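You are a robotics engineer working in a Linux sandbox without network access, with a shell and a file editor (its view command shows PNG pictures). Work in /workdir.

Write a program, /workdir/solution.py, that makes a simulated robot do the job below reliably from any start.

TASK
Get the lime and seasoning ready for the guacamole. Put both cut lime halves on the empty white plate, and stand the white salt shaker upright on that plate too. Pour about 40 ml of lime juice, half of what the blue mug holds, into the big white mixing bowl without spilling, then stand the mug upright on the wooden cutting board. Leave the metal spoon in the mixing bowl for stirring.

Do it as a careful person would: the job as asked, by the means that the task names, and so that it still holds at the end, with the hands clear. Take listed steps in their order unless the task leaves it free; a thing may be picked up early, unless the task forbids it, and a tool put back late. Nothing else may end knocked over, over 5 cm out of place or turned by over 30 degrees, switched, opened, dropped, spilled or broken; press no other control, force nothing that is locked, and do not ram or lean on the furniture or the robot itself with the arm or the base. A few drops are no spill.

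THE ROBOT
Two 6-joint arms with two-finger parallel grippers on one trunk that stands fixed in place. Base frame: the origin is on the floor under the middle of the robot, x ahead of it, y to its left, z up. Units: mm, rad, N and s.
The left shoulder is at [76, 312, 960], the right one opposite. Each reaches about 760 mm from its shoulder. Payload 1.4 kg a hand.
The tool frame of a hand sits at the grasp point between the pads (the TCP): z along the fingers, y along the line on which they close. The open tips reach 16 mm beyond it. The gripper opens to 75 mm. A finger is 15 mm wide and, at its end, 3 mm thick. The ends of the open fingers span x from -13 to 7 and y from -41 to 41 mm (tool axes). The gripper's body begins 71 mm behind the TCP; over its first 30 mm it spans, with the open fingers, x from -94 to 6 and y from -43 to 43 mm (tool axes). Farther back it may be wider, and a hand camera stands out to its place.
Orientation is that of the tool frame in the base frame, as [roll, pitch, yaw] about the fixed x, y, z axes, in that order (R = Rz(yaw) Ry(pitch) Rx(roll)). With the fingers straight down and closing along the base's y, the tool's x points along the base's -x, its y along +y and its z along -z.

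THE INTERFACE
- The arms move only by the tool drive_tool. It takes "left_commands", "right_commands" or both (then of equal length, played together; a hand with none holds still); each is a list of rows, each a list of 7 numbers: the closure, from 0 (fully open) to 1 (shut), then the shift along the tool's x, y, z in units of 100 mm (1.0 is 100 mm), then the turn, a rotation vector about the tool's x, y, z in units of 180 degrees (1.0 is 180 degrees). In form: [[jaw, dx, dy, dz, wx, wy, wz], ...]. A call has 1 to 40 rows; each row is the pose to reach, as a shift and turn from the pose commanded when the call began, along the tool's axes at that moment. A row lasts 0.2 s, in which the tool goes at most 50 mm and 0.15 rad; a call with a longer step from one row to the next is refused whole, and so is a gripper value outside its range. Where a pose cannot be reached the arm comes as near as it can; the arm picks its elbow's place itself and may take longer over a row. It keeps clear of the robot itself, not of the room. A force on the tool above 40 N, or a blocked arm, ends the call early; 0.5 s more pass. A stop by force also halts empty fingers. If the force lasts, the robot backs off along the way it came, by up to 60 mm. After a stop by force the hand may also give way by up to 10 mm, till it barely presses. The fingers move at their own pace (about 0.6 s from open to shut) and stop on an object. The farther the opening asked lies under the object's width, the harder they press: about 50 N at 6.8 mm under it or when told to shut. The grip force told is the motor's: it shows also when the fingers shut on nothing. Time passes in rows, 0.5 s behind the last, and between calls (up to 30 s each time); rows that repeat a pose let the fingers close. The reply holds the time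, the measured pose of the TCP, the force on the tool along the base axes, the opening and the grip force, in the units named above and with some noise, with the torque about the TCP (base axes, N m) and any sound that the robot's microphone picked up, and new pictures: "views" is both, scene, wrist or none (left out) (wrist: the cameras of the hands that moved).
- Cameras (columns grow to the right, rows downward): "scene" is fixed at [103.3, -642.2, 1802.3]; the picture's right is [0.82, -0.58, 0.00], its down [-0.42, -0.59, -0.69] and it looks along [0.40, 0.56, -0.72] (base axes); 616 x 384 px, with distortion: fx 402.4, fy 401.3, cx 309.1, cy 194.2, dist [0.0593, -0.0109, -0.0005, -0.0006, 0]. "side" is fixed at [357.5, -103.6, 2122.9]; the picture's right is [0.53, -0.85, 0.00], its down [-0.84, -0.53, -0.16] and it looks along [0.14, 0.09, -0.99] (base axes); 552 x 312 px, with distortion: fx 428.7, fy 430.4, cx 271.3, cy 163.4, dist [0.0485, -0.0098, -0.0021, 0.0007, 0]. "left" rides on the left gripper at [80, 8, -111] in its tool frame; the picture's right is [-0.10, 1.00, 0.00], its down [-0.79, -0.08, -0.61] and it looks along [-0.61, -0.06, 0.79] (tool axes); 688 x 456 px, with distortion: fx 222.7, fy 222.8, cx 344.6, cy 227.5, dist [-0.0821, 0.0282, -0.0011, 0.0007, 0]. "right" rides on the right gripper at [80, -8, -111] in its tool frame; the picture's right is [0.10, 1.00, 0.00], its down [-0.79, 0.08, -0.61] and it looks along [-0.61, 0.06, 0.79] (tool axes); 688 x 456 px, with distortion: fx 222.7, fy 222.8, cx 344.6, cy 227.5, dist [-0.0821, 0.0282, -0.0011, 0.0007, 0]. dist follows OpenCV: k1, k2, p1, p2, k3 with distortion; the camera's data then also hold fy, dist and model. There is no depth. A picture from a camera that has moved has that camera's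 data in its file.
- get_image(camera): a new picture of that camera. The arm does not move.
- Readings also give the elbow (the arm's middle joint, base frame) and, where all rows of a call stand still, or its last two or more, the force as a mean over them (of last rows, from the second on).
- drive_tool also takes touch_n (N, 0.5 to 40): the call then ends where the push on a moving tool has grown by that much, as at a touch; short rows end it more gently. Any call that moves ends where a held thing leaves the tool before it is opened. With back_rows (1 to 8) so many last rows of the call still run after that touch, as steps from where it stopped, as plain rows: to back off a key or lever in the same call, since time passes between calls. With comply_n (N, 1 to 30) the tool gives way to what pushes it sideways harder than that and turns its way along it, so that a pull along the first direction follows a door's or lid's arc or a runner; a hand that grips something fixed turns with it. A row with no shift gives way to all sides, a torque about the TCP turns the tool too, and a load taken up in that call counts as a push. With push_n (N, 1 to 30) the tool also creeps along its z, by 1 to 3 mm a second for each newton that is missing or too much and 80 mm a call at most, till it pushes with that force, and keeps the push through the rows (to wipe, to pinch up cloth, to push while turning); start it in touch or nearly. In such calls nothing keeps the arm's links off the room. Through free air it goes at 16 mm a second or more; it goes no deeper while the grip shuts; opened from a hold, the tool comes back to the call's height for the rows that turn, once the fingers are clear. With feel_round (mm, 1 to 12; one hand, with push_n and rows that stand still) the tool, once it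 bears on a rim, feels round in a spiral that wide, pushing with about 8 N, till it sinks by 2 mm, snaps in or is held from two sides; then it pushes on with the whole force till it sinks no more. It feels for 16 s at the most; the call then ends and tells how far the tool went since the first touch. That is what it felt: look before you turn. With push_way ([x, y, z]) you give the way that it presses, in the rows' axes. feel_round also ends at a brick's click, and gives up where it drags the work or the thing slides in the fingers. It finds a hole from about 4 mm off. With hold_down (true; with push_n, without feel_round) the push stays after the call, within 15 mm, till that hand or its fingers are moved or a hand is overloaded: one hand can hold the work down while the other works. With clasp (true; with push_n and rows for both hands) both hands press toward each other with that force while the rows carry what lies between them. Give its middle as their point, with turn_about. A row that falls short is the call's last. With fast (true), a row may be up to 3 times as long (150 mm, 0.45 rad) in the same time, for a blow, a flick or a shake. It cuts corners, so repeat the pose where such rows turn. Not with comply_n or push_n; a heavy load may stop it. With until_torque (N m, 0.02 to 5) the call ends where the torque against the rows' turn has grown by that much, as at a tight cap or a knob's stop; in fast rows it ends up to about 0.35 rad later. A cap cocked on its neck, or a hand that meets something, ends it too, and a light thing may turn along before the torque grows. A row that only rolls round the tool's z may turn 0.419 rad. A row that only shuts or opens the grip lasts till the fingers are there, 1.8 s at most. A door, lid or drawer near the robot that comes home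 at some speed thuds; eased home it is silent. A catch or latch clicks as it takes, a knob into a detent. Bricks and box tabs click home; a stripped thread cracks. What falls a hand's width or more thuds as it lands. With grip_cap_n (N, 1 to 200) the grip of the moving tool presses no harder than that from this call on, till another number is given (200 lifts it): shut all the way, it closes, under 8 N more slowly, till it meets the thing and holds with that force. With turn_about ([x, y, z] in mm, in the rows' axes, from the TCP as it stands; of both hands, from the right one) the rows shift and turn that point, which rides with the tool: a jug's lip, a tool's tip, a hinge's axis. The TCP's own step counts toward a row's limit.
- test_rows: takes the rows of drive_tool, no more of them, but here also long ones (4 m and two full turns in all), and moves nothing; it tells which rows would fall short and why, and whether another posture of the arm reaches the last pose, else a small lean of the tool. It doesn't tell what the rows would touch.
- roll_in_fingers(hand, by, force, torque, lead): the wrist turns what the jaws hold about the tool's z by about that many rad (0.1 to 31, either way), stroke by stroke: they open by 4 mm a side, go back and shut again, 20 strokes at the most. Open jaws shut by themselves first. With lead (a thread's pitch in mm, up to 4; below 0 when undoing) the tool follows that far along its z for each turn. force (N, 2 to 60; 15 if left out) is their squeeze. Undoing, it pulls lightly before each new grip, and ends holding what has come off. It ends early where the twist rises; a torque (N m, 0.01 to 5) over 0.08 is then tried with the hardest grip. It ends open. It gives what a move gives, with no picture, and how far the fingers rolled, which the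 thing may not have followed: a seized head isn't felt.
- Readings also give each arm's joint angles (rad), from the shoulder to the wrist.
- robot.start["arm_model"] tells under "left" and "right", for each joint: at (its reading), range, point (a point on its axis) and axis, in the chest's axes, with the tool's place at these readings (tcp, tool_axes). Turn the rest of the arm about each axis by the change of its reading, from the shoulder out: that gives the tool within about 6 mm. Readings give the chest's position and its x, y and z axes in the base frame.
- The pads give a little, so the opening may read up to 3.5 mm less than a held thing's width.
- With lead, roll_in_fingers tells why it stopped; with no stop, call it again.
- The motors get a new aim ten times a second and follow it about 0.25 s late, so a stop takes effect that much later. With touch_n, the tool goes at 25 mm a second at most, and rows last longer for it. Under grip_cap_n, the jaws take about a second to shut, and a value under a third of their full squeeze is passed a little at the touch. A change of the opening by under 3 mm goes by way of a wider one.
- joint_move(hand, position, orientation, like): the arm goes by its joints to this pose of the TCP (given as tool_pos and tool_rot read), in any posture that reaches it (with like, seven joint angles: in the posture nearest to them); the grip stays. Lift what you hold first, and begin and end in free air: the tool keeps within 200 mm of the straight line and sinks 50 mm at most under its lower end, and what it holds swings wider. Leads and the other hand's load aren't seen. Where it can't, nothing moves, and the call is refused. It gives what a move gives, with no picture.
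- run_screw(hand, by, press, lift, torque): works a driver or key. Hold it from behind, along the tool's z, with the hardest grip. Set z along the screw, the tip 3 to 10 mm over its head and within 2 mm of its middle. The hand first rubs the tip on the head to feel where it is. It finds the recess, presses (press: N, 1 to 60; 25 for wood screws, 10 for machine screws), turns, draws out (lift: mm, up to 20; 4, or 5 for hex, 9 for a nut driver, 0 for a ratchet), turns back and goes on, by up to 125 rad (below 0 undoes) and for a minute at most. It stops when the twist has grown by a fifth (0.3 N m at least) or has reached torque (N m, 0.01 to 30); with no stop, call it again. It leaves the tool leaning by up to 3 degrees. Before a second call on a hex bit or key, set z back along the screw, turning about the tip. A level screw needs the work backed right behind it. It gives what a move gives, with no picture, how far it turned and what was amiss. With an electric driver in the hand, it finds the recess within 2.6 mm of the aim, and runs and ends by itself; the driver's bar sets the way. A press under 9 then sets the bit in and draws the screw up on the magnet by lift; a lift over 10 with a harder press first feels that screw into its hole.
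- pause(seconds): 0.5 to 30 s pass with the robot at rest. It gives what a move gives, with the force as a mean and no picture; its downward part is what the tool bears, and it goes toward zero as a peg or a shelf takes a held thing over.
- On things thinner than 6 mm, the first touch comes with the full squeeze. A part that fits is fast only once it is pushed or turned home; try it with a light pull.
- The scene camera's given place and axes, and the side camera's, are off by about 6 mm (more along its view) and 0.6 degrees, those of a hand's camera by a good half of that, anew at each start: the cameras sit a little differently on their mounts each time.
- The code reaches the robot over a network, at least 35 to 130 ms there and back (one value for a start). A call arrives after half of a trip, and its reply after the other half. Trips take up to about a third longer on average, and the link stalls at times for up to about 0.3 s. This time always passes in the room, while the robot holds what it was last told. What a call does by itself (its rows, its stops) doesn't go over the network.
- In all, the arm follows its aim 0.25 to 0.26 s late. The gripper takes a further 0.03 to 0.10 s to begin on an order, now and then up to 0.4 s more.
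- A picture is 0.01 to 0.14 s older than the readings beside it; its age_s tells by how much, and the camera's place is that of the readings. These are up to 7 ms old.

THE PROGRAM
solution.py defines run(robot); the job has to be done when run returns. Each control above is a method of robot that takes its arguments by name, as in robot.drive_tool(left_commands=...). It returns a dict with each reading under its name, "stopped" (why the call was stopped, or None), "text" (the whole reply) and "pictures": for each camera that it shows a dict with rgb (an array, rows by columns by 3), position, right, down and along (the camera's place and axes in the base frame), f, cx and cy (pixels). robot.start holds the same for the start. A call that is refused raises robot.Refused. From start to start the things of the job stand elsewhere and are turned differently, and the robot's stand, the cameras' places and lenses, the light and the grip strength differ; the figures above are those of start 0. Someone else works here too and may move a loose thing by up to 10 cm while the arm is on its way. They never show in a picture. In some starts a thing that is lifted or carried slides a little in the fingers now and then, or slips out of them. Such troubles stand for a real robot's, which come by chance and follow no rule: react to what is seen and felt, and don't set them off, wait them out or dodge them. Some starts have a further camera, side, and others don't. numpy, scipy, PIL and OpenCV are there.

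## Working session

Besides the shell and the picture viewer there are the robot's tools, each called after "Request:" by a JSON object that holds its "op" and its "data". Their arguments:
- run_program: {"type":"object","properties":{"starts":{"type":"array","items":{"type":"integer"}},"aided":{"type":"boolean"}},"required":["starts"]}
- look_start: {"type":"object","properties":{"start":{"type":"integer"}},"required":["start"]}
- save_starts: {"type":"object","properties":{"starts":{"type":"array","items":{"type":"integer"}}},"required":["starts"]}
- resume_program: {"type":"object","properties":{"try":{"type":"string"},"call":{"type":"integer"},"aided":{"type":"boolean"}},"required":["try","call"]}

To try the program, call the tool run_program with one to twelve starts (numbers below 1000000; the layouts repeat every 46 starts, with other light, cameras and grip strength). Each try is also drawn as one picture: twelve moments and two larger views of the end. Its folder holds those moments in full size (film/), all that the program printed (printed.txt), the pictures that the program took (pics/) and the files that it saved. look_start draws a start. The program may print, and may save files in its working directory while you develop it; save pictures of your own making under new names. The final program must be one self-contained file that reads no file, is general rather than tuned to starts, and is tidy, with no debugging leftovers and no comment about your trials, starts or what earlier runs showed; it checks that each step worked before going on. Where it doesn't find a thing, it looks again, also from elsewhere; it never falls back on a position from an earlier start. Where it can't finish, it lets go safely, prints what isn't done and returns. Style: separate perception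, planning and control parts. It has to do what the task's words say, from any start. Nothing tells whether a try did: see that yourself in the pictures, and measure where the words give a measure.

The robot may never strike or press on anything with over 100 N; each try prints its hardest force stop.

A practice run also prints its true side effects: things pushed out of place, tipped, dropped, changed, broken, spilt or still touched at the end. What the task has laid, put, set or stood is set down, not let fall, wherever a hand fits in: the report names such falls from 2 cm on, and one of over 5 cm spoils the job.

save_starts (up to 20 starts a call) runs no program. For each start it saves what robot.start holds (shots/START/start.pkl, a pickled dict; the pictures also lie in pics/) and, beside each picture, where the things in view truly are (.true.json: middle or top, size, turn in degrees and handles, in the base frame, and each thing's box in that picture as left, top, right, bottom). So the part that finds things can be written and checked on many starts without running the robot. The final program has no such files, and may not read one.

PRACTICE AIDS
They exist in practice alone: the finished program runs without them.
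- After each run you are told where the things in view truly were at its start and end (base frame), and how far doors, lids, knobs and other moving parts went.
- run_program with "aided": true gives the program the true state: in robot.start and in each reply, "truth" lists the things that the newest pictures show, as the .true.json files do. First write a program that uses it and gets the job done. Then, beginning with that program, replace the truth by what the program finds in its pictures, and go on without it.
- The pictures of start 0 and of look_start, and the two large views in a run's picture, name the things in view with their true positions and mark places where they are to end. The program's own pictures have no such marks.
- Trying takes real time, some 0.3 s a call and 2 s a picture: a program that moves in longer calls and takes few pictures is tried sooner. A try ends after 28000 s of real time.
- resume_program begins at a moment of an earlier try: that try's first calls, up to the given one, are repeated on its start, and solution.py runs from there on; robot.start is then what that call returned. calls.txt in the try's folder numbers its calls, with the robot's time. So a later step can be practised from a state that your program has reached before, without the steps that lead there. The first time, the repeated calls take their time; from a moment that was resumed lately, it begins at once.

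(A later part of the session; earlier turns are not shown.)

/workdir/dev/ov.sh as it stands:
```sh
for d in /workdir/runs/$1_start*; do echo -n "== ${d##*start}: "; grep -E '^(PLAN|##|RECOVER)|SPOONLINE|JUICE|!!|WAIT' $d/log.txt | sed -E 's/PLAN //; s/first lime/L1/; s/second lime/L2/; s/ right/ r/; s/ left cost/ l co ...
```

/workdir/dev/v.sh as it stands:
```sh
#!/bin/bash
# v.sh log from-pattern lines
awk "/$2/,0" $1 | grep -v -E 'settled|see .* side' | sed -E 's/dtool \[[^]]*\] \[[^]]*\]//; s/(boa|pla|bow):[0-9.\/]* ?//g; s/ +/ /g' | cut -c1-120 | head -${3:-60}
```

Request:
{"op": "run_program", "data": {"starts": [286,288,290,291,292,293,294,295,297,379]}}

```text
start 286: the program ran to its end; ended at 339 s after 174 calls; force stops 0; side effects: none; picture: runs/041_start286/film.png
truly, at the start (base frame, mm): lime half middle [618.0, -134.0, 948.0], turned -180.0 degrees; side plate top [610.0, -379.0, 921.0], turned 177.0 degrees; lime half middle [554.0, -128.0, 948.0], turned -140.0 degrees; salt shaker middle [739.0, -185.0, 980.0], turned -100.0 degrees; mug middle [486.0, 19.0, 982.0], turned 180.0 degrees; mixing bowl middle [710.0, 40.0, 983.0], turned 180.0 degrees; cutting board top [624.0, 10.0, 935.0], turned 180.0 degrees; spoon middle [533.0, 241.0, 944.0], turned 5.0 degrees; red onion middle [430.0, 650.0, 948.0], turned 180.0 degrees; side plate middle [610.0, -379.0, 925.0], turned 177.0 degrees; dishwasher start button middle [412.0, 60.0, 825.0], slid to -0.0 (shut 0.0, open 2.0); cilantro bunch middle [429.0, 797.0, 953.0], turned 180.0 degrees; dishwasher door middle [443.0, -128.0, 524.0], turned to -0.0 degrees (shut 0.0, open 88.0); cutlery drawer middle [517.0, 615.0, 752.0], slid to 0.0 (shut 0.0, open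 360.0); dishwasher power button middle [412.0, 120.0, 825.0], slid to -0.0 (shut 0.0, open 2.0); cutting board middle [624.0, 10.0, 925.0], turned -179.0 degrees
truly, at the end (base frame, mm): lime half middle [631.0, -400.0, 935.0], turned 128.0 degrees; side plate top [610.0, -379.0, 921.0], turned 177.0 degrees; lime half middle [576.0, -381.0, 935.0], turned -163.0 degrees; salt shaker middle [622.0, -353.0, 967.0], turned -115.0 degrees; mug middle [514.0, -116.0, 982.0], turned 141.0 degrees; mixing bowl middle [710.0, 40.0, 983.0], turned 180.0 degrees; cutting board top [624.0, 10.0, 935.0], turned -180.0 degrees; spoon middle [649.0, 93.0, 1010.0], turned -45.0 degrees; red onion middle [430.0, 650.0, 948.0], turned 180.0 degrees; side plate middle [610.0, -379.0, 925.0], turned 177.0 degrees; dishwasher power button middle [412.0, 120.0, 825.0], slid to -0.0 (shut 0.0, open 2.0)
truly, parts that move: dishwasher start button slides from 0 (shut) to 2 (open) mm: -0 at the start, -0 to -0 on the way, -0 at the end; dishwasher door turns from 0 (shut) to 88 (open) degrees: -0 at the start, -0 to -0 on the way, -0 at the end; cutlery drawer slides from 0 (shut) to 360 (open) mm: 0 at the start, 0 to 0 on the way, 0 at the end; dishwasher power button slides from 0 (shut) to 2 (open) mm: -0 at the start, -0 to -0 on the way, -0 at the end; kettle switch turns from 0 (shut) to 14 (open) degrees: 0 at the start, 0 to 0 on the way, 0 at the end; tea box lid turns from 0 (shut) to 100 (open) degrees: -0 at the start, -0 to -0 on the way, -0 at the end; kettle lid turns from 0 (shut) to 82 (open) degrees: -0 at the start, -0 to -0 on the way, -0 at the end
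All is done.

start 288: the program ran to its end; ended at 327 s after 170 calls; force stops 0; side effects: none; picture: runs/041_start288/film.png
truly, at the start (base frame, mm): lime half middle [618.0, -184.0, 948.0], turned -180.0 degrees; side plate top [610.0, -444.0, 921.0], turned 67.0 degrees; lime half middle [554.0, -178.0, 948.0], turned -140.0 degrees; salt shaker middle [769.0, -241.0, 980.0], turned -177.0 degrees; mug middle [492.0, 14.0, 982.0], turned 103.0 degrees; mixing bowl middle [710.0, -10.0, 983.0], turned 180.0 degrees; cutting board top [624.0, -40.0, 935.0], turned 180.0 degrees; spoon middle [658.0, 185.0, 944.0], turned 5.0 degrees; red onion middle [430.0, 600.0, 948.0], turned 180.0 degrees; dishwasher start button middle [412.0, 10.0, 825.0], slid to -0.0 (shut 0.0, open 2.0); side plate middle [610.0, -444.0, 925.0], turned 67.0 degrees; cilantro bunch middle [429.0, 747.0, 953.0], turned 180.0 degrees; dishwasher power button middle [412.0, 70.0, 825.0], slid to -0.0 (shut 0.0, open 2.0); dishwasher door middle [443.0, -178.0, 524.0], turned to -0.0 degrees (shut 0.0, open 88.0); cutlery drawer middle [517.0, 565.0, 752.0], slid to 0.0 (shut 0.0, open 360.0); cutting board middle [624.0, -40.0, 925.0], turned -179.0 degrees
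truly, at the end (base frame, mm): lime half middle [641.0, -433.0, 935.0], turned -173.0 degrees; side plate top [610.0, -444.0, 921.0], turned 67.0 degrees; lime half middle [572.0, -426.0, 935.0], turned -171.0 degrees; salt shaker middle [609.0, -474.0, 967.0], turned 160.0 degrees; mug middle [515.0, -168.0, 982.0], turned 137.0 degrees; mixing bowl middle [710.0, -10.0, 983.0], turned -180.0 degrees; cutting board top [624.0, -40.0, 935.0], turned -180.0 degrees; spoon middle [634.0, -3.0, 1008.0], turned -3.0 degrees; red onion middle [430.0, 600.0, 948.0], turned 180.0 degrees; side plate middle [610.0, -444.0, 925.0], turned 67.0 degrees
truly, parts that move: dishwasher start button slides from 0 (shut) to 2 (open) mm: -0 at the start, -0 to -0 on the way, -0 at the end; dishwasher power button slides from 0 (shut) to 2 (open) mm: -0 at the start, -0 to -0 on the way, -0 at the end; dishwasher door turns from 0 (shut) to 88 (open) degrees: -0 at the start, -0 to -0 on the way, -0 at the end; cutlery drawer slides from 0 (shut) to 360 (open) mm: 0 at the start, 0 to 0 on the way, 0 at the end; kettle switch turns from 0 (shut) to 14 (open) degrees: 0 at the start, 0 to 0 on the way, 0 at the end; kettle lid turns from 0 (shut) to 82 (open) degrees: -0 at the start, -0 to -0 on the way, -0 at the end; tea box lid turns from 0 (shut) to 100 (open) degrees: -0 at the start, -0 to -0 on the way, -0 at the end
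All is done.

start 290: the program ran to its end; ended at 249 s after 122 calls; force stops 0; side effects: salt shaker tipped; picture: runs/041_start290/film.png
truly, at the start (base frame, mm): lime half middle [618.0, -184.0, 948.0], turned -180.0 degrees; side plate top [576.0, -464.0, 921.0], turned -170.0 degrees; lime half middle [554.0, -178.0, 948.0], turned -140.0 degrees; salt shaker middle [640.0, -274.0, 980.0], turned -79.0 degrees; mug middle [521.0, -3.0, 982.0], turned 81.0 degrees; mixing bowl middle [710.0, -10.0, 983.0], turned 180.0 degrees; cutting board top [624.0, -40.0, 935.0], turned 180.0 degrees; spoon middle [661.0, 194.0, 944.0], turned -173.0 degrees; side plate middle [576.0, -464.0, 925.0], turned -170.0 degrees; dishwasher start button middle [412.0, 10.0, 825.0], slid to -0.0 (shut 0.0, open 2.0); cilantro bunch middle [429.0, 747.0, 953.0], turned 180.0 degrees; dishwasher power button middle [412.0, 70.0, 825.0], slid to -0.0 (shut 0.0, open 2.0); dishwasher door middle [443.0, -178.0, 524.0], turned to -0.0 degrees (shut 0.0, open 88.0); cutlery drawer middle [517.0, 565.0, 752.0], slid to 0.0 (shut 0.0, open 360.0); cutting board middle [624.0, -40.0, 925.0], turned -179.0 degrees
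truly, at the end (base frame, mm): lime half middle [604.0, -453.0, 935.0], turned -165.0 degrees; side plate top [576.0, -464.0, 921.0], turned -170.0 degrees; lime half middle [543.0, -449.0, 935.0], turned -177.0 degrees; salt shaker middle [738.0, -344.0, 935.0], turned 33.0 degrees; mug middle [521.0, -3.0, 982.0], turned 81.0 degrees; mixing bowl middle [710.0, -10.0, 983.0], turned -180.0 degrees; cutting board top [624.0, -40.0, 935.0], turned -180.0 degrees; spoon middle [661.0, 194.0, 944.0], turned -173.0 degrees; red onion middle [430.0, 600.0, 948.0], turned 180.0 degrees; side plate middle [576.0, -464.0, 925.0], turned -170.0 degrees
truly, parts that move: dishwasher start button slides from 0 (shut) to 2 (open) mm: -0 at the start, -0 to -0 on the way, -0 at the end; dishwasher power button slides from 0 (shut) to 2 (open) mm: -0 at the start, -0 to -0 on the way, -0 at the end; dishwasher door turns from 0 (shut) to 88 (open) degrees: -0 at the start, -0 to -0 on the way, -0 at the end; cutlery drawer slides from 0 (shut) to 360 (open) mm: 0 at the start, 0 to 0 on the way, 0 at the end
Trouble: the right arm was stopped: stopped in row 8 (right hand): the held thing left the tool; the commanded pose is now the measured one
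Trouble: the salt isn't where it was
Trouble: the salt isn't where it was
Trouble: the salt isn't where it was
Trouble: the salt isn't where it was
Giving up: too many tries have failed
Not done: the salt on the plate; half of the juice in the bowl; the mug on the board; the spoon in the bowl

start 291: the program ran to its end; ended at 461 s after 224 calls; force stops 0; side effects: none; picture: runs/041_start291/film.png
truly, at the start (base frame, mm): lime half middle [568.0, 66.0, 948.0], turned -180.0 degrees; side plate top [577.0, -173.0, 921.0], turned -91.0 degrees; lime half middle [504.0, 72.0, 948.0], turned -140.0 degrees; salt shaker middle [674.0, 96.0, 980.0], turned -177.0 degrees; mug middle [454.0, 272.0, 982.0], turned -94.0 degrees; mixing bowl middle [660.0, 240.0, 983.0], turned 180.0 degrees; cutting board top [574.0, 210.0, 935.0], turned 180.0 degrees; spoon middle [471.0, 451.0, 944.0], turned 180.0 degrees; side plate middle [577.0, -173.0, 925.0], turned -91.0 degrees; dishwasher start button middle [362.0, 260.0, 825.0], slid to -0.0 (shut 0.0, open 2.0); cutting board middle [574.0, 210.0, 925.0], turned -179.0 degrees; red onion middle [380.0, 850.0, 948.0], turned 180.0 degrees; fork middle [615.0, 605.0, 926.0], turned -3.0 degrees
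truly, at the end (base frame, mm): lime half middle [605.0, -187.0, 935.0], turned 165.0 degrees; side plate top [577.0, -173.0, 921.0], turned -91.0 degrees; lime half middle [544.0, -188.0, 935.0], turned -154.0 degrees; salt shaker middle [577.0, -143.0, 967.0], turned 146.0 degrees; mug middle [459.0, 20.0, 982.0], turned 147.0 degrees; mixing bowl middle [660.0, 240.0, 983.0], turned -180.0 degrees; cutting board top [574.0, 210.0, 935.0], turned 180.0 degrees; spoon middle [715.0, 202.0, 1004.0], turned 158.0 degrees; dishwasher power button middle [362.0, 320.0, 825.0], slid to -0.0 (shut 0.0, open 2.0); dishwasher start button middle [362.0, 260.0, 825.0], slid to -0.0 (shut 0.0, open 2.0); cutting board middle [574.0, 210.0, 925.0], turned -179.0 degrees; side plate middle [577.0, -173.0, 925.0], turned -91.0 degrees
truly, parts that move: dishwasher start button slides from 0 (shut) to 2 (open) mm: -0 at the start, -0 to -0 on the way, -0 at the end; dishwasher power button slides from 0 (shut) to 2 (open) mm: -0 at the start, -0 to -0 on the way, -0 at the end; kettle switch turns from 0 (shut) to 14 (open) degrees: 0 at the start, 0 to 0 on the way, 0 at the end; kettle lid turns from 0 (shut) to 82 (open) degrees: -0 at the start, -0 to -0 on the way, -0 at the end; tea box lid turns from 0 (shut) to 100 (open) degrees: -0 at the start, -0 to -0 on the way, -0 at the end
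Trouble: the mug has swung in the fingers
Trouble: the left arm was stopped: stopped in row 7 (left hand): the held thing left the tool; the commanded pose is now the measured one
All is done.

start 292: the program ran to its end; ended at 333 s after 175 calls; force stops 0; side effects: none; picture: runs/041_start292/film.png
truly, at the start (base frame, mm): lime half middle [618.0, -184.0, 948.0], turned -180.0 degrees; side plate top [639.0, -463.0, 921.0], turned 99.0 degrees; lime half middle [554.0, -178.0, 948.0], turned -140.0 degrees; salt shaker middle [714.0, -267.0, 980.0], turned -11.0 degrees; mug middle [484.0, 3.0, 982.0], turned -110.0 degrees; mixing bowl middle [710.0, -10.0, 983.0], turned 180.0 degrees; cutting board top [624.0, -40.0, 935.0], turned 180.0 degrees; spoon middle [630.0, 160.0, 944.0], turned 0.0 degrees; red onion middle [430.0, 600.0, 948.0], turned 180.0 degrees; dishwasher start button middle [412.0, 10.0, 825.0], slid to -0.0 (shut 0.0, open 2.0); side plate middle [639.0, -463.0, 925.0], turned 99.0 degrees; cilantro bunch middle [429.0, 747.0, 953.0], turned 180.0 degrees; dishwasher power button middle [412.0, 70.0, 825.0], slid to -0.0 (shut 0.0, open 2.0); dishwasher door middle [443.0, -178.0, 524.0], turned to -0.0 degrees (shut 0.0, open 88.0); cutlery drawer middle [517.0, 565.0, 752.0], slid to 0.0 (shut 0.0, open 360.0); cutting board middle [624.0, -40.0, 925.0], turned -179.0 degrees
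truly, at the end (base frame, mm): lime half middle [670.0, -453.0, 935.0], turned 172.0 degrees; side plate top [639.0, -463.0, 921.0], turned 99.0 degrees; lime half middle [597.0, -438.0, 936.0], turned -167.0 degrees; salt shaker middle [640.0, -492.0, 967.0], turned -26.0 degrees; mug middle [510.0, -238.0, 982.0], turned -174.0 degrees; mixing bowl middle [710.0, -10.0, 983.0], turned 180.0 degrees; cutting board top [624.0, -40.0, 935.0], turned -180.0 degrees; spoon middle [655.0, 47.0, 1009.0], turned -49.0 degrees; red onion middle [430.0, 600.0, 948.0], turned 180.0 degrees; side plate middle [639.0, -463.0, 925.0], turned 99.0 degrees
truly, parts that move: dishwasher start button slides from 0 (shut) to 2 (open) mm: -0 at the start, -0 to -0 on the way, -0 at the end; dishwasher power button slides from 0 (shut) to 2 (open) mm: -0 at the start, -0 to -0 on the way, -0 at the end; dishwasher door turns from 0 (shut) to 88 (open) degrees: -0 at the start, -0 to -0 on the way, -0 at the end; cutlery drawer slides from 0 (shut) to 360 (open) mm: 0 at the start, 0 to 0 on the way, 0 at the end; kettle switch turns from 0 (shut) to 14 (open) degrees: 0 at the start, 0 to 0 on the way, 0 at the end; kettle lid turns from 0 (shut) to 82 (open) degrees: -0 at the start, -0 to -0 on the way, -0 at the end
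All is done.

start 293: the program ran to its end; ended at 375 s after 195 calls; force stops 0; side effects: none; picture: runs/041_start293/film.png
truly, at the start (base frame, mm): lime half middle [618.0, -184.0, 948.0], turned -180.0 degrees; side plate top [610.0, -422.0, 921.0], turned -90.0 degrees; lime half middle [554.0, -178.0, 948.0], turned -140.0 degrees; salt shaker middle [693.0, -184.0, 980.0], turned 4.0 degrees; mug middle [527.0, -22.0, 982.0], turned -98.0 degrees; mixing bowl middle [710.0, -10.0, 983.0], turned 180.0 degrees; cutting board top [624.0, -40.0, 935.0], turned 180.0 degrees; spoon middle [660.0, 176.0, 944.0], turned -174.0 degrees; red onion middle [430.0, 600.0, 948.0], turned 180.0 degrees; side plate middle [610.0, -422.0, 925.0], turned -90.0 degrees; dishwasher start button middle [412.0, 10.0, 825.0], slid to -0.0 (shut 0.0, open 2.0); cilantro bunch middle [429.0, 747.0, 953.0], turned 180.0 degrees; dishwasher power button middle [412.0, 70.0, 825.0], slid to -0.0 (shut 0.0, open 2.0); dishwasher door middle [443.0, -178.0, 524.0], turned to -0.0 degrees (shut 0.0, open 88.0); cutlery drawer middle [517.0, 565.0, 752.0], slid to 0.0 (shut 0.0, open 360.0); cutting board middle [624.0, -40.0, 925.0], turned -179.0 degrees
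truly, at the end (base frame, mm): lime half middle [636.0, -411.0, 935.0], turned -172.0 degrees; side plate top [610.0, -422.0, 921.0], turned -90.0 degrees; lime half middle [577.0, -410.0, 935.0], turned -177.0 degrees; salt shaker middle [610.0, -450.0, 967.0], turned -18.0 degrees; mug middle [510.0, -237.0, 982.0], turned -175.0 degrees; mixing bowl middle [710.0, -10.0, 983.0], turned 180.0 degrees; cutting board top [624.0, -40.0, 935.0], turned 180.0 degrees; spoon middle [648.0, -66.0, 1011.0], turned 47.0 degrees; red onion middle [430.0, 600.0, 948.0], turned 180.0 degrees; side plate middle [610.0, -422.0, 925.0], turned -90.0 degrees
truly, parts that move: dishwasher start button slides from 0 (shut) to 2 (open) mm: -0 at the start, -0 to -0 on the way, -0 at the end; dishwasher power button slides from 0 (shut) to 2 (open) mm: -0 at the start, -0 to -0 on the way, -0 at the end; dishwasher door turns from 0 (shut) to 88 (open) degrees: -0 at the start, -0 to -0 on the way, -0 at the end; cutlery drawer slides from 0 (shut) to 360 (open) mm: 0 at the start, 0 to 0 on the way, 0 at the end; kettle switch turns from 0 (shut) to 14 (open) degrees: 0 at the start, 0 to 0 on the way, 0 at the end; kettle lid turns from 0 (shut) to 82 (open) degrees: -0 at the start, -0 to -0 on the way, -0 at the end; tea box lid turns from 0 (shut) to 100 (open) degrees: -0 at the start, -0 to -0 on the way, -0 at the end
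All is done.

start 294: the program ran to its end; ended at 422 s after 223 calls; force stops 0; side effects: none; picture: runs/041_start294/film.png
truly, at the start (base frame, mm): lime half middle [568.0, 166.0, 948.0], turned -180.0 degrees; side plate top [620.0, -65.0, 921.0], turned -180.0 degrees; lime half middle [504.0, 172.0, 948.0], turned -140.0 degrees; salt shaker middle [635.0, 130.0, 980.0], turned -95.0 degrees; mug middle [439.0, 294.0, 982.0], turned 68.0 degrees; mixing bowl middle [660.0, 340.0, 983.0], turned 180.0 degrees; spoon middle [503.0, 475.0, 944.0], turned -88.0 degrees; dishwasher power button middle [362.0, 420.0, 825.0], slid to -0.0 (shut 0.0, open 2.0); dishwasher start button middle [362.0, 360.0, 825.0], slid to -0.0 (shut 0.0, open 2.0); cutting board middle [574.0, 310.0, 925.0], turned -179.0 degrees; side plate middle [620.0, -65.0, 925.0], turned -180.0 degrees; food tub middle [672.0, -455.0, 835.0], turned -170.0 degrees; red plate middle [670.0, -455.0, 771.0], turned -180.0 degrees; dish towel middle [352.0, -551.0, 555.0]
truly, at the end (base frame, mm): lime half middle [606.0, -113.0, 935.0], turned 179.0 degrees; side plate top [620.0, -65.0, 921.0], turned -180.0 degrees; lime half middle [585.0, -53.0, 935.0], turned -170.0 degrees; salt shaker middle [646.0, -56.0, 967.0], turned -103.0 degrees; mug middle [459.0, 119.0, 982.0], turned 157.0 degrees; mixing bowl middle [660.0, 340.0, 983.0], turned -180.0 degrees; cutting board top [574.0, 310.0, 935.0], turned 180.0 degrees; spoon middle [725.0, 381.0, 1008.0], turned -162.0 degrees; dishwasher start button middle [362.0, 360.0, 825.0], slid to -0.0 (shut 0.0, open 2.0); dishwasher power button middle [362.0, 420.0, 825.0], slid to -0.0 (shut 0.0, open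 2.0); cutting board middle [574.0, 311.0, 925.0], turned -179.0 degrees
truly, parts that move: dishwasher power button slides from 0 (shut) to 2 (open) mm: -0 at the start, -0 to -0 on the way, -0 at the end; dishwasher start button slides from 0 (shut) to 2 (open) mm: -0 at the start, -0 to -0 on the way, -0 at the end; tea box lid turns from 0 (shut) to 100 (open) degrees: -0 at the start, -0 to -0 on the way, -0 at the end; kettle switch turns from 0 (shut) to 14 (open) degrees: 0 at the start, 0 to 0 on the way, 0 at the end; kettle lid turns from 0 (shut) to 82 (open) degrees: -0 at the start, -0 to -0 on the way, -0 at the end
All is done.

start 295: the program ran to its end; ended at 539 s after 281 calls; force stops 0; side effects: none; picture: runs/041_start295/film.png
truly, at the start (base frame, mm): lime half middle [618.0, -184.0, 948.0], turned -180.0 degrees; side plate top [602.0, -428.0, 921.0], turned -2.0 degrees; lime half middle [554.0, -178.0, 948.0], turned -140.0 degrees; salt shaker middle [670.0, -257.0, 980.0], turned -171.0 degrees; mug middle [541.0, 24.0, 982.0], turned -83.0 degrees; mixing bowl middle [710.0, -10.0, 983.0], turned 180.0 degrees; cutting board top [624.0, -40.0, 935.0], turned 180.0 degrees; spoon middle [583.0, 154.0, 944.0], turned -168.0 degrees; red onion middle [430.0, 600.0, 948.0], turned 180.0 degrees; side plate middle [602.0, -428.0, 925.0], turned -2.0 degrees; dishwasher start button middle [412.0, 10.0, 825.0], slid to -0.0 (shut 0.0, open 2.0); cilantro bunch middle [429.0, 747.0, 953.0], turned 180.0 degrees; dishwasher power button middle [412.0, 70.0, 825.0], slid to -0.0 (shut 0.0, open 2.0); dishwasher door middle [443.0, -178.0, 524.0], turned to -0.0 degrees (shut 0.0, open 88.0); cutlery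 drawer middle [517.0, 565.0, 752.0], slid to 0.0 (shut 0.0, open 360.0); cutting board middle [624.0, -40.0, 925.0], turned -179.0 degrees
truly, at the end (base frame, mm): lime half middle [630.0, -415.0, 935.0], turned -178.0 degrees; side plate top [602.0, -428.0, 921.0], turned -2.0 degrees; lime half middle [569.0, -413.0, 935.0], turned -177.0 degrees; salt shaker middle [603.0, -458.0, 967.0], turned 170.0 degrees; mug middle [512.0, -237.0, 982.0], turned -172.0 degrees; mixing bowl middle [710.0, -10.0, 983.0], turned 180.0 degrees; cutting board top [624.0, -40.0, 935.0], turned 180.0 degrees; spoon middle [654.0, -61.0, 1008.0], turned 45.0 degrees; red onion middle [430.0, 600.0, 948.0], turned 180.0 degrees; side plate middle [602.0, -428.0, 925.0], turned -2.0 degrees; cilantro bunch middle [429.0, 747.0, 953.0], turned 180.0 degrees
truly, parts that move: dishwasher start button slides from 0 (shut) to 2 (open) mm: -0 at the start, -0 to -0 on the way, -0 at the end; dishwasher power button slides from 0 (shut) to 2 (open) mm: -0 at the start, -0 to -0 on the way, -0 at the end; dishwasher door turns from 0 (shut) to 88 (open) degrees: -0 at the start, -0 to -0 on the way, -0 at the end; cutlery drawer slides from 0 (shut) to 360 (open) mm: 0 at the start, 0 to 0 on the way, 0 at the end; kettle switch turns from 0 (shut) to 14 (open) degrees: 0 at the start, 0 to 0 on the way, 0 at the end; tea box lid turns from 0 (shut) to 100 (open) degrees: -0 at the start, -0 to -0 on the way, -0 at the end; kettle lid turns from 0 (shut) to 82 (open) degrees: -0 at the start, -0 to -0 on the way, -0 at the end
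Trouble: the left arm was stopped: stopped in row 21 (left hand): the held thing left the tool; the commanded pose is now the measured one
Trouble: the right arm was stopped: stopped in row 8 (right hand): the held thing left the tool; the commanded pose is now the measured one
All is done.

start 297: the program ran to its end; ended at 542 s after 268 calls; force stops 1, the hardest at 40 N; side effects: none; picture: runs/041_start297/film.png
truly, at the start (base frame, mm): lime half middle [618.0, -184.0, 948.0], turned -180.0 degrees; side plate top [664.0, -440.0, 921.0], turned -85.0 degrees; lime half middle [554.0, -178.0, 948.0], turned -140.0 degrees; salt shaker middle [771.0, -158.0, 980.0], turned -82.0 degrees; mug middle [482.0, -5.0, 982.0], turned -100.0 degrees; mixing bowl middle [710.0, -10.0, 983.0], turned 180.0 degrees; cutting board top [624.0, -40.0, 935.0], turned 180.0 degrees; spoon middle [544.0, 186.0, 944.0], turned 1.0 degrees; dishwasher start button middle [412.0, 10.0, 825.0], slid to -0.0 (shut 0.0, open 2.0); cilantro bunch middle [429.0, 747.0, 953.0], turned 180.0 degrees; side plate middle [664.0, -440.0, 925.0], turned -85.0 degrees; dishwasher power button middle [412.0, 70.0, 825.0], slid to -0.0 (shut 0.0, open 2.0); dishwasher door middle [443.0, -178.0, 524.0], turned to -0.0 degrees (shut 0.0, open 88.0); cutlery drawer middle [517.0, 565.0, 752.0], slid to 0.0 (shut 0.0, open 360.0); cutting board middle [624.0, -40.0, 925.0], turned -179.0 degrees
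truly, at the end (base frame, mm): lime half middle [682.0, -419.0, 935.0], turned 172.0 degrees; side plate top [664.0, -440.0, 921.0], turned -85.0 degrees; lime half middle [629.0, -426.0, 935.0], turned -177.0 degrees; salt shaker middle [663.0, -468.0, 967.0], turned -120.0 degrees; mug middle [515.0, -250.0, 982.0], turned -147.0 degrees; mixing bowl middle [710.0, -10.0, 983.0], turned -180.0 degrees; cutting board top [623.0, -40.0, 935.0], turned -180.0 degrees; spoon middle [654.0, 47.0, 1009.0], turned -48.0 degrees; red onion middle [430.0, 600.0, 948.0], turned 180.0 degrees
truly, parts that move: dishwasher start button slides from 0 (shut) to 2 (open) mm: -0 at the start, -0 to -0 on the way, -0 at the end; dishwasher power button slides from 0 (shut) to 2 (open) mm: -0 at the start, -0 to -0 on the way, -0 at the end; dishwasher door turns from 0 (shut) to 88 (open) degrees: -0 at the start, -0 to -0 on the way, -0 at the end; cutlery drawer slides from 0 (shut) to 360 (open) mm: 0 at the start, 0 to 0 on the way, 0 at the end; kettle switch turns from 0 (shut) to 14 (open) degrees: 0 at the start, 0 to 0 on the way, 0 at the end; kettle lid turns from 0 (shut) to 82 (open) degrees: -0 at the start, -0 to -0 on the way, -0 at the end; tea box lid turns from 0 (shut) to 100 (open) degrees: -0 at the start, -0 to -0 on the way, -0 at the end
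Trouble: the right arm was stopped: stopped in row 1 (right hand): the force on the tool passed its limit at 40 N (the readings are from after the stop); the commanded pose is now the measured one
Trouble: the right arm was stopped: stopped in row 14 (right hand): the arm was blocked; the commanded pose is now the measured one
All is done.

start 379: the program ran to its end; ended at 617 s after 300 calls; force stops 0; side effects: none; picture: runs/041_start379/film.png
truly, at the start (base frame, mm): lime half middle [668.0, -134.0, 948.0], turned -180.0 degrees; side plate top [687.0, -404.0, 921.0], turned 166.0 degrees; lime half middle [604.0, -128.0, 948.0], turned -140.0 degrees; salt shaker middle [803.0, -161.0, 980.0], turned 6.0 degrees; mug middle [526.0, 36.0, 982.0], turned -71.0 degrees; mixing bowl middle [760.0, 40.0, 983.0], turned 180.0 degrees; cutting board top [674.0, 10.0, 935.0], turned 180.0 degrees; spoon middle [696.0, 240.0, 944.0], turned -177.0 degrees; dishwasher power button middle [462.0, 120.0, 825.0], slid to -0.0 (shut 0.0, open 2.0); red onion middle [480.0, 650.0, 948.0], turned 180.0 degrees; dishwasher start button middle [462.0, 60.0, 825.0], slid to -0.0 (shut 0.0, open 2.0); cutlery drawer middle [567.0, 615.0, 752.0], slid to 0.0 (shut 0.0, open 360.0); side plate middle [687.0, -404.0, 925.0], turned 166.0 degrees; dishwasher door middle [493.0, -128.0, 524.0], turned to -0.0 degrees (shut 0.0, open 88.0); fork middle [715.0, 405.0, 926.0], turned -3.0 degrees
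truly, at the end (base frame, mm): lime half middle [686.0, -361.0, 935.0], turned 172.0 degrees; side plate top [687.0, -404.0, 921.0], turned 166.0 degrees; lime half middle [647.0, -412.0, 935.0], turned -159.0 degrees; salt shaker middle [712.0, -417.0, 967.0], turned 13.0 degrees; mug middle [560.0, -122.0, 982.0], turned 163.0 degrees; mixing bowl middle [760.0, 40.0, 983.0], turned 180.0 degrees; cutting board top [674.0, 10.0, 935.0], turned -180.0 degrees; spoon middle [687.0, 6.0, 1010.0], turned 29.0 degrees; red onion middle [480.0, 650.0, 948.0], turned 180.0 degrees
truly, parts that move: dishwasher power button slides from 0 (shut) to 2 (open) mm: -0 at the start, -0 to -0 on the way, -0 at the end; dishwasher start button slides from 0 (shut) to 2 (open) mm: -0 at the start, -0 to -0 on the way, -0 at the end; cutlery drawer slides from 0 (shut) to 360 (open) mm: 0 at the start, 0 to 0 on the way, 0 at the end; dishwasher door turns from 0 (shut) to 88 (open) degrees: -0 at the start, -0 to -0 on the way, -0 at the end; kettle switch turns from 0 (shut) to 14 (open) degrees: 0 at the start, 0 to 0 on the way, 0 at the end; kettle lid turns from 0 (shut) to 82 (open) degrees: -0 at the start, -0 to -0 on the way, -0 at the end; tea box lid turns from 0 (shut) to 100 (open) degrees: -0 at the start, -0 to -0 on the way, -0 at the end
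Trouble: the left arm was stopped: stopped in row 9 (left hand): the held thing left the tool; the commanded pose is now the measured one
All is done.
```

```bash
cd /workdir; bash dev/ov.sh 041 | cut -c1-700; dev/v.sh runs/041_start290/log.txt '^PLAN salt' 50 | grep -v "see.*scene"
```

```text
== 286: L1 r 0.54 ;L2 r 1.27 ;salt r 0.77 ;mug l 0.98 ; JUICE 84 fit 0.90; WAIT tilt 75.65; JUICE 40 fit 0.88;spoon l 0.66 ; SPOONLINE 0.48;## All is done.;
== 288: L1 r 0.54 ;L2 r 1.26 ;salt r 0.77 ;mug l 1.34 ; JUICE 59 fit 0.59; WAIT tilt 75.53; JUICE 36 fit 0.77;spoon l 0.73 ; SPOONLINE 0.55;## All is done.;
== 290: L1 r 0.54 ;L2 r 1.16 ;salt r 0.59 ; !! stopped in row 8 (right hand): the held thing left the tool;## Trouble: the r arm was stopped: stopped in row 8 (right hand): the held thing;REC;salt r 0.62 ;## Trouble: the salt isn't where it was;REC;salt r 0.58 ;## Trouble: the salt isn't where it was;REC;salt r 0.60 ;## Trouble: the salt isn't where it was;REC;salt r 0.59 ;## Trouble: the salt isn't where it was;## Giving up: too many tries have failed;## Not done: the salt on the plate; half of the juice in the bowl; the mug on th;
== 291: L2 r 0.56 ;L1 r 1.47 ;salt r 2.36 ;mug l 0.58 stop;mug l 0.63 ;## Trouble: the mug has swung in the fingers;REC;mug l 0.65 ; JUICE 98 fit 0.80; WAIT tilt 75.90; JUICE 48 fit 0.81;spoon l 0.57 ;spoon l 0.56 ; !! stopped in row 7 (left hand): the held thing left the tool;## Trouble: the left arm was stopped: stopped in row 7 (left hand): the held thi;REC; SPOONLINE 0.60;## All is done.;
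== 292: L1 r 0.54 ;L2 r 1.35 ;salt r 0.80 ;mug r 1.19 ; JUICE 70 fit 0.80; WAIT tilt 75.49; JUICE 34 fit 0.75;spoon l 0.71 ; SPOONLINE 0.41;## All is done.;
== 293: L1 r 0.54 ;L2 r 1.25 ;salt r 0.96 ;mug r 1.14 ; JUICE 80 fit 0.86; WAIT tilt 75.55; JUICE 43 fit 0.87;spoon l 1.16 stop;spoon r 0.76 ; SPOONLINE 0.50;## All is done.;
== 294: L1 l 0.68 ;L2 l 1.41 stop;L2 r 1.41 ;salt l 0.30 ;mug l 0.55 stop;mug l 0.55 ; JUICE 71 fit 0.86; WAIT tilt 75.90; JUICE 36 fit 0.76;spoon l 0.98 ; SPOONLINE 0.61;## All is done.;
== 295: L1 r 0.54 ;L2 r 1.19 ;salt r 0.53 ;mug l 1.59 stop; !! stopped in row 21 (left hand): the held thing left the tool;## Trouble: the left arm was stopped: stopped in row 21 (left hand): the held th;REC;mug l 1.66 stop;mug r 1.10 ; JUICE 88 fit 0.94; WAIT tilt 76.12; JUICE 43 fit 0.91;spoon l 1.17 stop;spoon r 0.76 ; !! stopped in row 8 (right hand): the held thing left the tool;## Trouble: the r arm was stopped: stopped in row 8 (right hand): the held thing;REC;spoon r 0.79 ; SPOONLINE 0.55;## All is done.;
== 297: L1 r 0.54 ;L2 r 1.39 ;salt r 1.28 ;mug r 1.40 ; JUICE 66 fit 0.00; WAIT tilt 75.67; JUICE 66 fit 0.00; !! stopped in row 1 (right hand): the force on the tool passed its limit at 40 ;## Trouble: the r arm was stopped: stopped in row 1 (right hand): the force on t;REC;mug r 1.39 ;mug r 1.36 ; !! stopped in row 14 (right hand): the arm was blocked;## Trouble: the r arm was stopped: stopped in row 14 (right hand): the arm was b;REC;mug r 1.36 ; JUICE 66 fit 0.00; WAIT tilt 75.80; JUICE 66 fit 0.00;spoon l 0.75 ; SPOONLINE 0.47;## All is done.;
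== 379: L1 r 0.55 ;L2 r 1.97 ;salt r 3.88 stop;salt r 0.40 ;mug l 2.49 stop;mug l 1.71 ; JUICE 68 fit 0.79; WAIT tilt 75.74; JUICE 38 fit 0.76;spoon l 2.22 stop; !! stopped in row 9 (left hand): the held thing left the tool;## Trouble: the left arm was stopped: stopped in row 9 (left hand): the held thi;REC;spoon l 2.24 stop;spoon r 1.72 ; SPOONLINE 0.38;## All is done.;
PLAN salt right cost 0.59 
PARK left cpu 47
 call 56 t=116.5 r rows 2 at [ 580.3 -463.5 996.8] p42 lead [-1. 0. 9.] F [6.1, -2.7, 1.1] w 71.8 g 0.0 
 call 57 t=119.0 r rows 9 at [ 599.8 -275.1 1106.7] p57 lead [-0.6 0.1 8. ] F [4.5, 0.2, 1.7] w 71.8 g 0.0 
 call 58 t=120.5 r rows 4 at [ 599.5 -274.9 1049.5] p58 lead [-0.4 -0.6 5.2] F [7.9, 0.8, 3.2] w 71.8 g 0.1 
 see 59 right sec:0.51/1.00 sal:1.00/0.94
 call 61 t=124.3 r rows 6 at [ 623.6 -277.1 1027.2] p59 lead [ 3.6 -1.3 -2.9] F [-5.1, 0.0, -1.7] w 71.8 g 0.0 
 call 62 t=125.7 r rows 4 at [ 624.5 -274.9 1018.9] p58 lead [ 0. 1.5 -8.3] F [-1.7, 0.1, 0.5] w 71.8 g 0.1 
 see 63 right sec:0.38/1.00 sal:1.00/0.74
 call 64 t=128.0 r rows 5 at [ 637.3 -277.2 999.9] p58 lead [ 4.3 -2.2 -1.2] F [-5.2, 0.2, -1.3] w 71.8 g 0.1 
 call 65 t=129.3 r rows 3 at [ 638. -275.4 1000.4] p58 lead [ 4.3 0.4 -3.1] F [-3.7, -0.1, -0.8] w 71.8 g 0.0 
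TAKE salt right cpu 49
 call 66 t=131.5 r rows 3 at [ 640.8 -275.1 1003.1] p59 lead [ 1.6 0.1 -5.9] F [-2.5, -1.0, 0.6] w 39.2 g 36.0 {'grip_ca
 call 67 t=133.9 r rows 9 at [ 625.5 -274.2 1061.6] p58 lead [ 1.9 0.4 23.3] F [-0.1, -0.5, -3.8] w 39.2 g 36.0 
 see 68 right sal:0.70/0.84
 held salt foot [ 624.2 -275. 991.7] tilt 0.1 moved [0.3 0.4 0.1] [-0.1 -0.8 0.1]
SET_DOWN salt plate cpu 50
 !! stopped in row 8 (right hand): the held thing left the tool; the commanded pose is now the measured one stopped in r
## Trouble: the right arm was stopped: stopped in row 8 (right hand): the held thing left the tool; the commanded pose i
RECOVER cpu 51
 call 70 t=138.8 r rows 2 at [ 607.4 -394.2 1080. ] p59 lead [ 2.8 -0.8 4.4] F [-2.0, -0.7, -1.2] w 24.9 g 0.0 
 call 71 t=141.0 r rows 8 at [ 569.8 -383.7 1124.9] p58 lead [-2.8 -1. 13.1] F [-0.1, -0.6, -2.0] w 24.9 g 0.0 
PARK left cpu 52
PARK right cpu 52
 call 74 t=146.3 r rows 12 at [ 266.9 -380.3 1153.2] p36 lead [ 0.9 1.9 -3.8] F [2.0, 0.6, 2.2] w 24.9 g 0.1 
 see 77 left mug:0.70/0.96 sec:1.00/0.90 spo:1.00/0.83
 see 78 right mug:0.69/0.80 fir:0.76/1.00 sec:0.63/1.00 spo:0.21/0.40
 search salt [ 728. -329.8 915. ] yaw 0 merit 0.96
PLAN salt right cost 0.62 
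PARK left cpu 61
 call 79 t=156.5 r rows 2 at [ 267.1 -379.6 1154. ] p36 lead [ 1.8 1.4 -3.3] F [1.3, 0.0, 1.3] w 71.7 g 0.1 
 call 80 t=160.4 r rows 16 at [ 683.9 -330.9 1036. ] p58 lead [ 5.6 2.3 -4.7] F [-6.5, -0.5, -2.7] w 71.7 g 0.1 
 see 81 right sal:1.00/0.14
 search salt [ 728. -329.8 915. ] yaw 0 merit 0.58
 see 81 right sal:1.00/0.14
## Trouble: the salt isn't where it was
RECOVER cpu 66
PARK left cpu 68
PARK right cpu 68
 call 86 t=171.6 r rows 16 at [ 268.2 -380.6 1151.6] p35 lead [ 0.5 2.8 -2. ] F [1.8, -0.7, 3.9] w 71.7 g 0.0 
 see 89 left mug:0.70/0.96 sec:1.00/0.80 spo:1.00/0.90
 see 90 right mug:0.67/0.80 fir:0.76/0.94 sec:0.63/1.00 spo:0.21/0.60
 search salt [ 723.8 -321.1 915. ] yaw 0 merit 1.04
```

View /workdir/runs/041_start290/film.png

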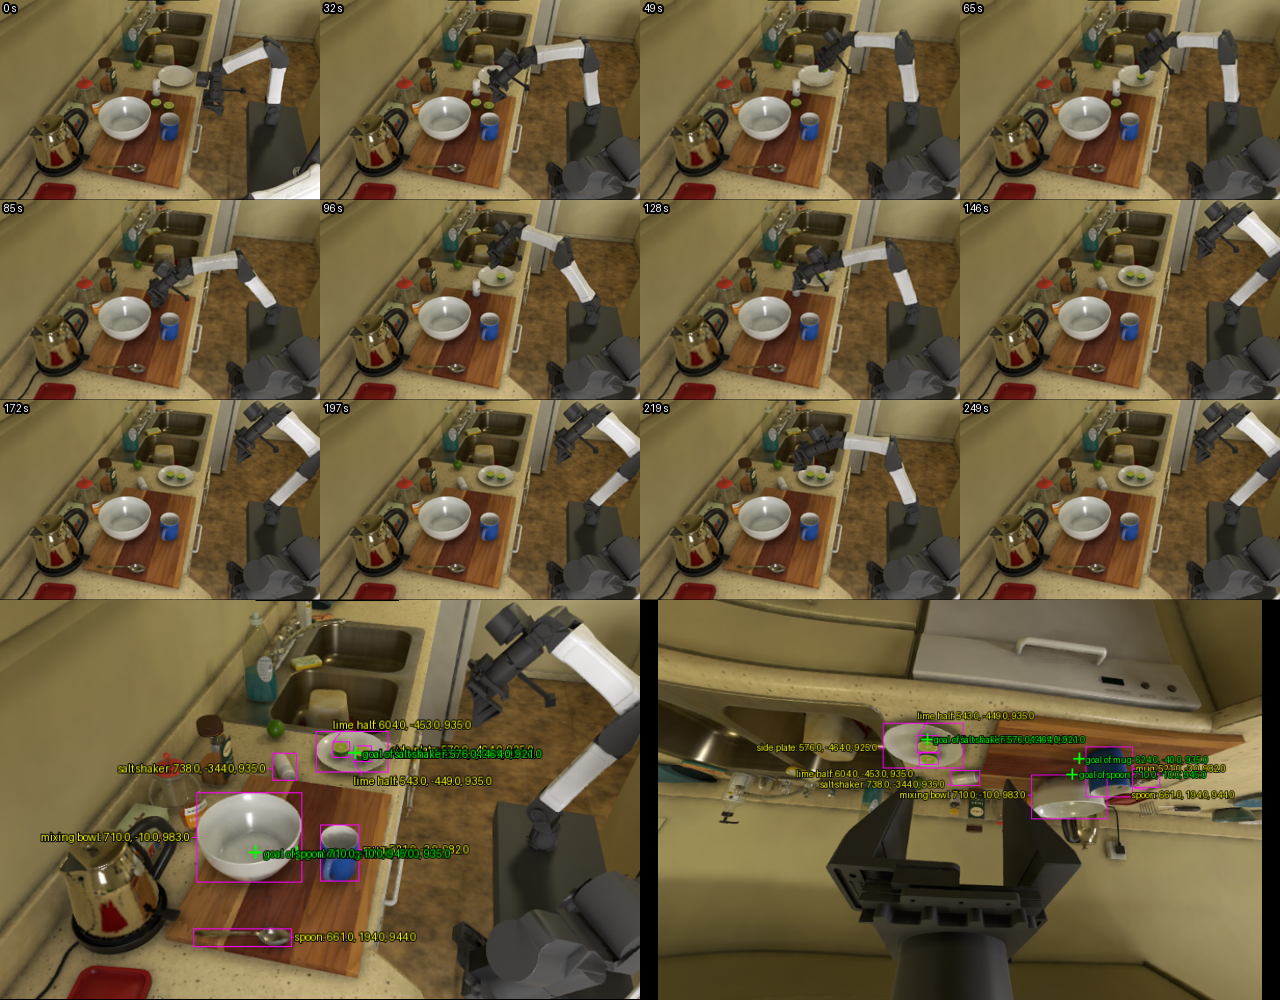

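```bash
cd /workdir; for f in $(grep -l -E "left the tool|slipped out" runs/0[2-4]*/log.txt); do echo -n "$f: "; awk '/^(TAKE|SET_DOWN|POUR|LAY_SPOON)/{a=$0} /^TAKE/{t=$2" "$3} /^## Trouble.*(left the tool|slipped out)/{match($0,/row [0-9]+/); printf "[%s | %s | %s] ", t, substr(a,1,12), substr($0,RSTART,RLENGTH)}' $f; echo; done; ls -d runs/0[2-4]* | wc -l; dev/v.sh runs/041_start297/log.txt '^TAKE mug' 120 | grep -v -E "see " | head -64
```

```text
runs/022_start250/log.txt: [salt right | TAKE salt ri | row 8] 
runs/027_start250/log.txt: [ | SET_DOWN mug | row 9] 
runs/029_start279/log.txt: [spoon left | TAKE spoon l | row 8] 
runs/029_start296/log.txt: [salt right | TAKE salt ri | row 9] 
runs/030_start281/log.txt: [spoon left | TAKE spoon l | row 8] 
runs/030_start287/log.txt: [salt right | TAKE salt ri | row 1] 
runs/030_start289/log.txt: [spoon right | TAKE spoon r | row 6] 
runs/041_start290/log.txt: [salt right | SET_DOWN sal | row 8] 
runs/041_start291/log.txt: [spoon left | TAKE spoon l | row 7] 
runs/041_start295/log.txt: [mug left | TAKE mug lef | row 21] [spoon right | TAKE spoon r | row 8] 
runs/041_start379/log.txt: [spoon left | TAKE spoon l | row 9] 
52
TAKE mug right cpu 74
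 call 95 t=189.6 r rows 3 at [470.9 -42.5 987.1] p50 lead [ 2.9 1.9 -0.5] F [-1.3, -0.4, 0.1] w 12.7 g 55.9 {'grip_cap_n
 call 96 t=195.4 r rows 26 at [ 466.2 -57.8 1047.3] p49 lead [ 4. 8.3 20.9] F [-5.3, -1.0, -5.4] w 12.7 g 56.0 
 held mug foot [473.9 -2. 996.4] tilt 2.9 moved [-1.7 -1.1 -0.7] [-0.2 2. 0.3]
 held mug foot [473.9 -2. 996.4] tilt 2.8 moved [-1.7 -1.2 -0.9] [-0.1 1.9 0.2]
 held mug foot [474. -0.4 995.2] tilt 3.6 moved [-1.8 -1.2 0.7] [-0.7 2.8 -0.6]
 call 100 t=200.9 r rows 7 at [ 464.5 -56.8 1106.5] p49 lead [ 1.4 8.3 20.1] F [3.6, 0.4, 0.1] w 12.7 g 56.3 
 call 101 t=205.9 r rows 22 at [ 600.7 16.1 1163.3] p74 lead [-2. -0. 42.1] F [-0.1, 0.0, -4.0] w 12.7 g 56.0 
 call 102 t=207.9 r rows 7 at [ 602.5 18. 1097.2] p64 lead [-2.3 4. 45.6] F [6.5, 2.1, -0.9] w 12.7 g 55.6 
 call 103 t=210.2 r rows 8 at [ 598.1 19.3 1109. ] p66 lead [-1.5 3.4 42.3] F [8.8, 3.4, 0.8] w 12.7 g 55.6 
 held mug foot [ 637. 74.8 1073.2] tilt 47.6 moved [-1.8 -1.5 0. ] [-0.6 3. -0.7]
 held mug foot [ 637.9 74.5 1073.6] tilt 47.7 moved [-2.6 -1.4 0.2] [-0.8 1.6 -0.7]
 call 106 t=215.8 r rows 14 at [ 602.3 16.8 1101.8] p72 lead [-4. -0.7 40.8] F [-4.7, -0.7, -5.3] w 12.7 g 55.5 
 held mug foot [ 638.4 80.4 1077.9] tilt 60.8 moved [-2.3 -1.4 1.2] [-0.6 2.6 -1. ]
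 held mug foot [ 638.6 80.5 1077.8] tilt 60.6 moved [-2.7 -1.5 1.2] [-0.5 1.6 -1.1]
 held mug foot [ 638.6 80.3 1077.9] tilt 60.6 moved [-2.7 -1.5 1.2] [-1.1 1.5 -1.6]
 JUICE 66 fit 0.00 scene
 call 110 t=226.0 r rows 33 at [ 602.7 13. 1099. ] p79 lead [-5.8 -1.6 36.5] F [2.4, 1.6, -3.0] w 12.7 g 55.7 
 held mug foot [ 636.2 81.4 1083.9] tilt 73.6 moved [-2.4 -1.7 1.4] [-1.2 2.2 -1.8]
 held mug foot [ 636.3 81.6 1083.6] tilt 73.5 moved [-2.5 -1.8 1.5] [-1.3 1.6 -2. ]
 held mug foot [ 636.4 81.4 1083.6] tilt 73.6 moved [-2.6 -1.8 1.4] [-2. 1.4 -2.5]
 call 114 t=231.4 r rows 10 at [ 603. 13.8 1098.8] p80 lead [-6.6 -1.7 38.3] F [-2.0, 0.0, -4.2] w 12.6 g 55.3 
 WAIT tilt 75.67 [] []
 call 116 t=236.0 r rows 12 at [ 596.9 17.2 1114.6] p71 lead [-0.9 3.5 28.7] F [7.7, 2.2, 1.1] w 12.6 g 55.7 
 call 117 t=237.8 r rows 6 at [ 601.2 16.9 1105.2] p70 lead [-0.1 2.8 27.5] F [-2.3, -0.5, -3.2] w 12.6 g 56.3 
 held mug foot [ 638.4 79.4 1077.4] tilt 60.6 moved [-2.2 -1.9 1.4] [-1.9 2.8 -2.4]
 held mug foot [ 638.7 78.7 1077.8] tilt 60.4 moved [-3. -2. 1.] [-1.9 0.9 -2.6]
 held mug foot [ 638.8 78.2 1077.6] tilt 60.4 moved [-3.1 -2.1 0.8] [-2.5 0.7 -3.1]
 JUICE 66 fit 0.00 scene
 call 121 t=243.8 r rows 11 at [ 607.5 15. 1133.8] p68 lead [-6.9 9.5 -0. ] F [-28.9, -13.4, -18.4] w 12.6 g 56.0 
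 !! stopped in row 1 (right hand): the force on the tool passed its limit at 40 N (the readings are from after the stop)
## Trouble: the right arm was stopped: stopped in row 1 (right hand): the force on the tool passed its limit at 40 N (th
RECOVER cpu 88
 held mug foot [ 658.9 39.4 1003.7] tilt 45.2 moved [-1.4 -2.2 -1.3] [-2.6 -4.9 -2.3]
 held mug foot [ 658.4 38.9 1003.1] tilt 45.5 moved [-1. -2.6 -1.6] [-2.5 -4.3 -2. ]
POUR cpu 90
SET_DOWN mug cpu 90
 call 125 t=249.9 r rows 8 at [ 618. -5.2 1065.2] p63 lead [ 4.3 0.8 51.8] F [7.3, 3.6, 0.1] w 12.6 g 56.4 
 call 126 t=254.5 r rows 20 at [ 464.1 -267.9 1204.9] p53 lead [ 4.9 1.1 23.5] F [-2.1, 1.1, -4.9] w 12.6 g 56.3 
 call 127 t=257.5 r rows 12 at [ 460.4 -266.1 1054.7] p44 lead [13. 2.5 20.6] F [-2.2, -0.2, -5.6] w 12.6 g 55.9 
 held mug foot [ 501.7 -244.2 998.4] tilt 2.1 moved [ 0.9 -2.2 -1.8] [-1.6 -4.2 -3.1]
 held mug foot [ 499.3 -244.9 993.5] tilt 12.1 moved [ 5.9 -2. -0.1] [-3.3 5.9 -2.7]
 call 130 t=262.5 r rows 11 at [ 461. -267.9 1015.2] p56 lead [14.7 2.5 23.3] F [0.1, 0.6, -0.3] w 12.6 g 55.8 
 call 131 t=264.3 r rows 6 at [ 461.4 -266.7 1007.4] p55 lead [16.4 3.8 23.2] F [0.8, -1.2, -1.9] w 12.6 g 56.1 
 call 132 t=265.9 r rows 5 at [ 461.3 -264.6 1004.6] p55 lead [16.1 4.3 24. ] F [-0.3, -0.1, -3.3] w 12.6 g 56.1 
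 call 133 t=267.5 r rows 5 at [ 460.5 -267.1 1002.6] p55 lead [17.4 2.2 26.1] F [-2.9, 0.8, -4.6] w 12.6 g 56.1 
 held mug foot [ 507.8 -242. 949.5] tilt 2.8 moved [ 7.3 -2.2 -1.1] [-3.5 7.3 -2.7]
 call 135 t=270.6 r rows 8 at [ 465.8 -264.2 986.9] p57 lead [16.3 3.1 22.3] F [1.1, -0.7, -0.7] w 12.6 g 55.7 
 call 136 t=272.3 r rows 5 at [ 466.6 -263.3 986.4] p57 lead [15.7 2.1 20.8] F [-1.9, 0.5, -6.8] w 12.6 g 55.3 
 call 137 t=274.3 r rows 7 at [ 463.2 -266. 986.5] p56 lead [ 1.3 2.5 -5.1] F [0.5, 1.7, -2.0] w 12.6 g 55.9 
LET_GO mug cpu 94
 call 138 t=275.5 r rows 2 at [ 457.5 -265. 982.3] p54 lead [ 6.6 1.4 -0.5] F [-0.4, 1.2, -1.3] w 38.2 g 0.0 
 call 139 t=277.7 r rows 8 at [ 420. -283.2 1039.3] p52 lead [4. 0.8 2.7] F [1.1, 0.3, -3.5] w 38.2 g 0.1 
PLAN mug right cost 1.39 
PARK left cpu 102
 call 141 t=286.8 r rows 2 at [ 420.9 -282.2 1041.6] p53 lead [4.3 0.7 1.1] F [-1.3, 0.5, -2.6] w 42.3 g 0.1 
 call 142 t=288.1 r rows 3 at [ 421.6 -282.3 1070.4] p53 lead [ 0.6 -0.8 1.2] F [-2.0, 1.6, -2.1] w 42.3 g 0.1 
 call 143 t=289.9 r rows 6 at [ 426. -252.7 1069.7] p50 lead [-1.4 0.3 4.1] F [2.4, -0.4, 1.8] w 42.3 g 0.1 
 call 144 t=291.1 r rows 3 at [ 425.5 -253. 1039.5] p50 lead [-0.8 0.5 4.2] F [2.8, -0.1, 3.2] w 42.3 g 0.1 
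 call 147 t=294.4 r rows 3 at [ 425.7 -252.7 1040.6] p50 lead [-0.4 1.7 8.1] F [0.7, -0.8, -3.0] w 42.3 g 0.1 
PLAN mug right cost 1.36 
PARK left cpu 113
 call 148 t=304.8 r rows 2 at [ 425.9 -252.8 1041.6] p50 lead [-0.6 1.8 7.1] F [0.6, -0.5, -1.5] w 42.3 g 0.1 
 call 149 t=306.6 r rows 6 at [ 435.5 -281.7 1070.5] p50 lead [ 0.5 -0. 2.8] F [-3.0, 0.7, -3.2] w 42.3 g 0.1 
```

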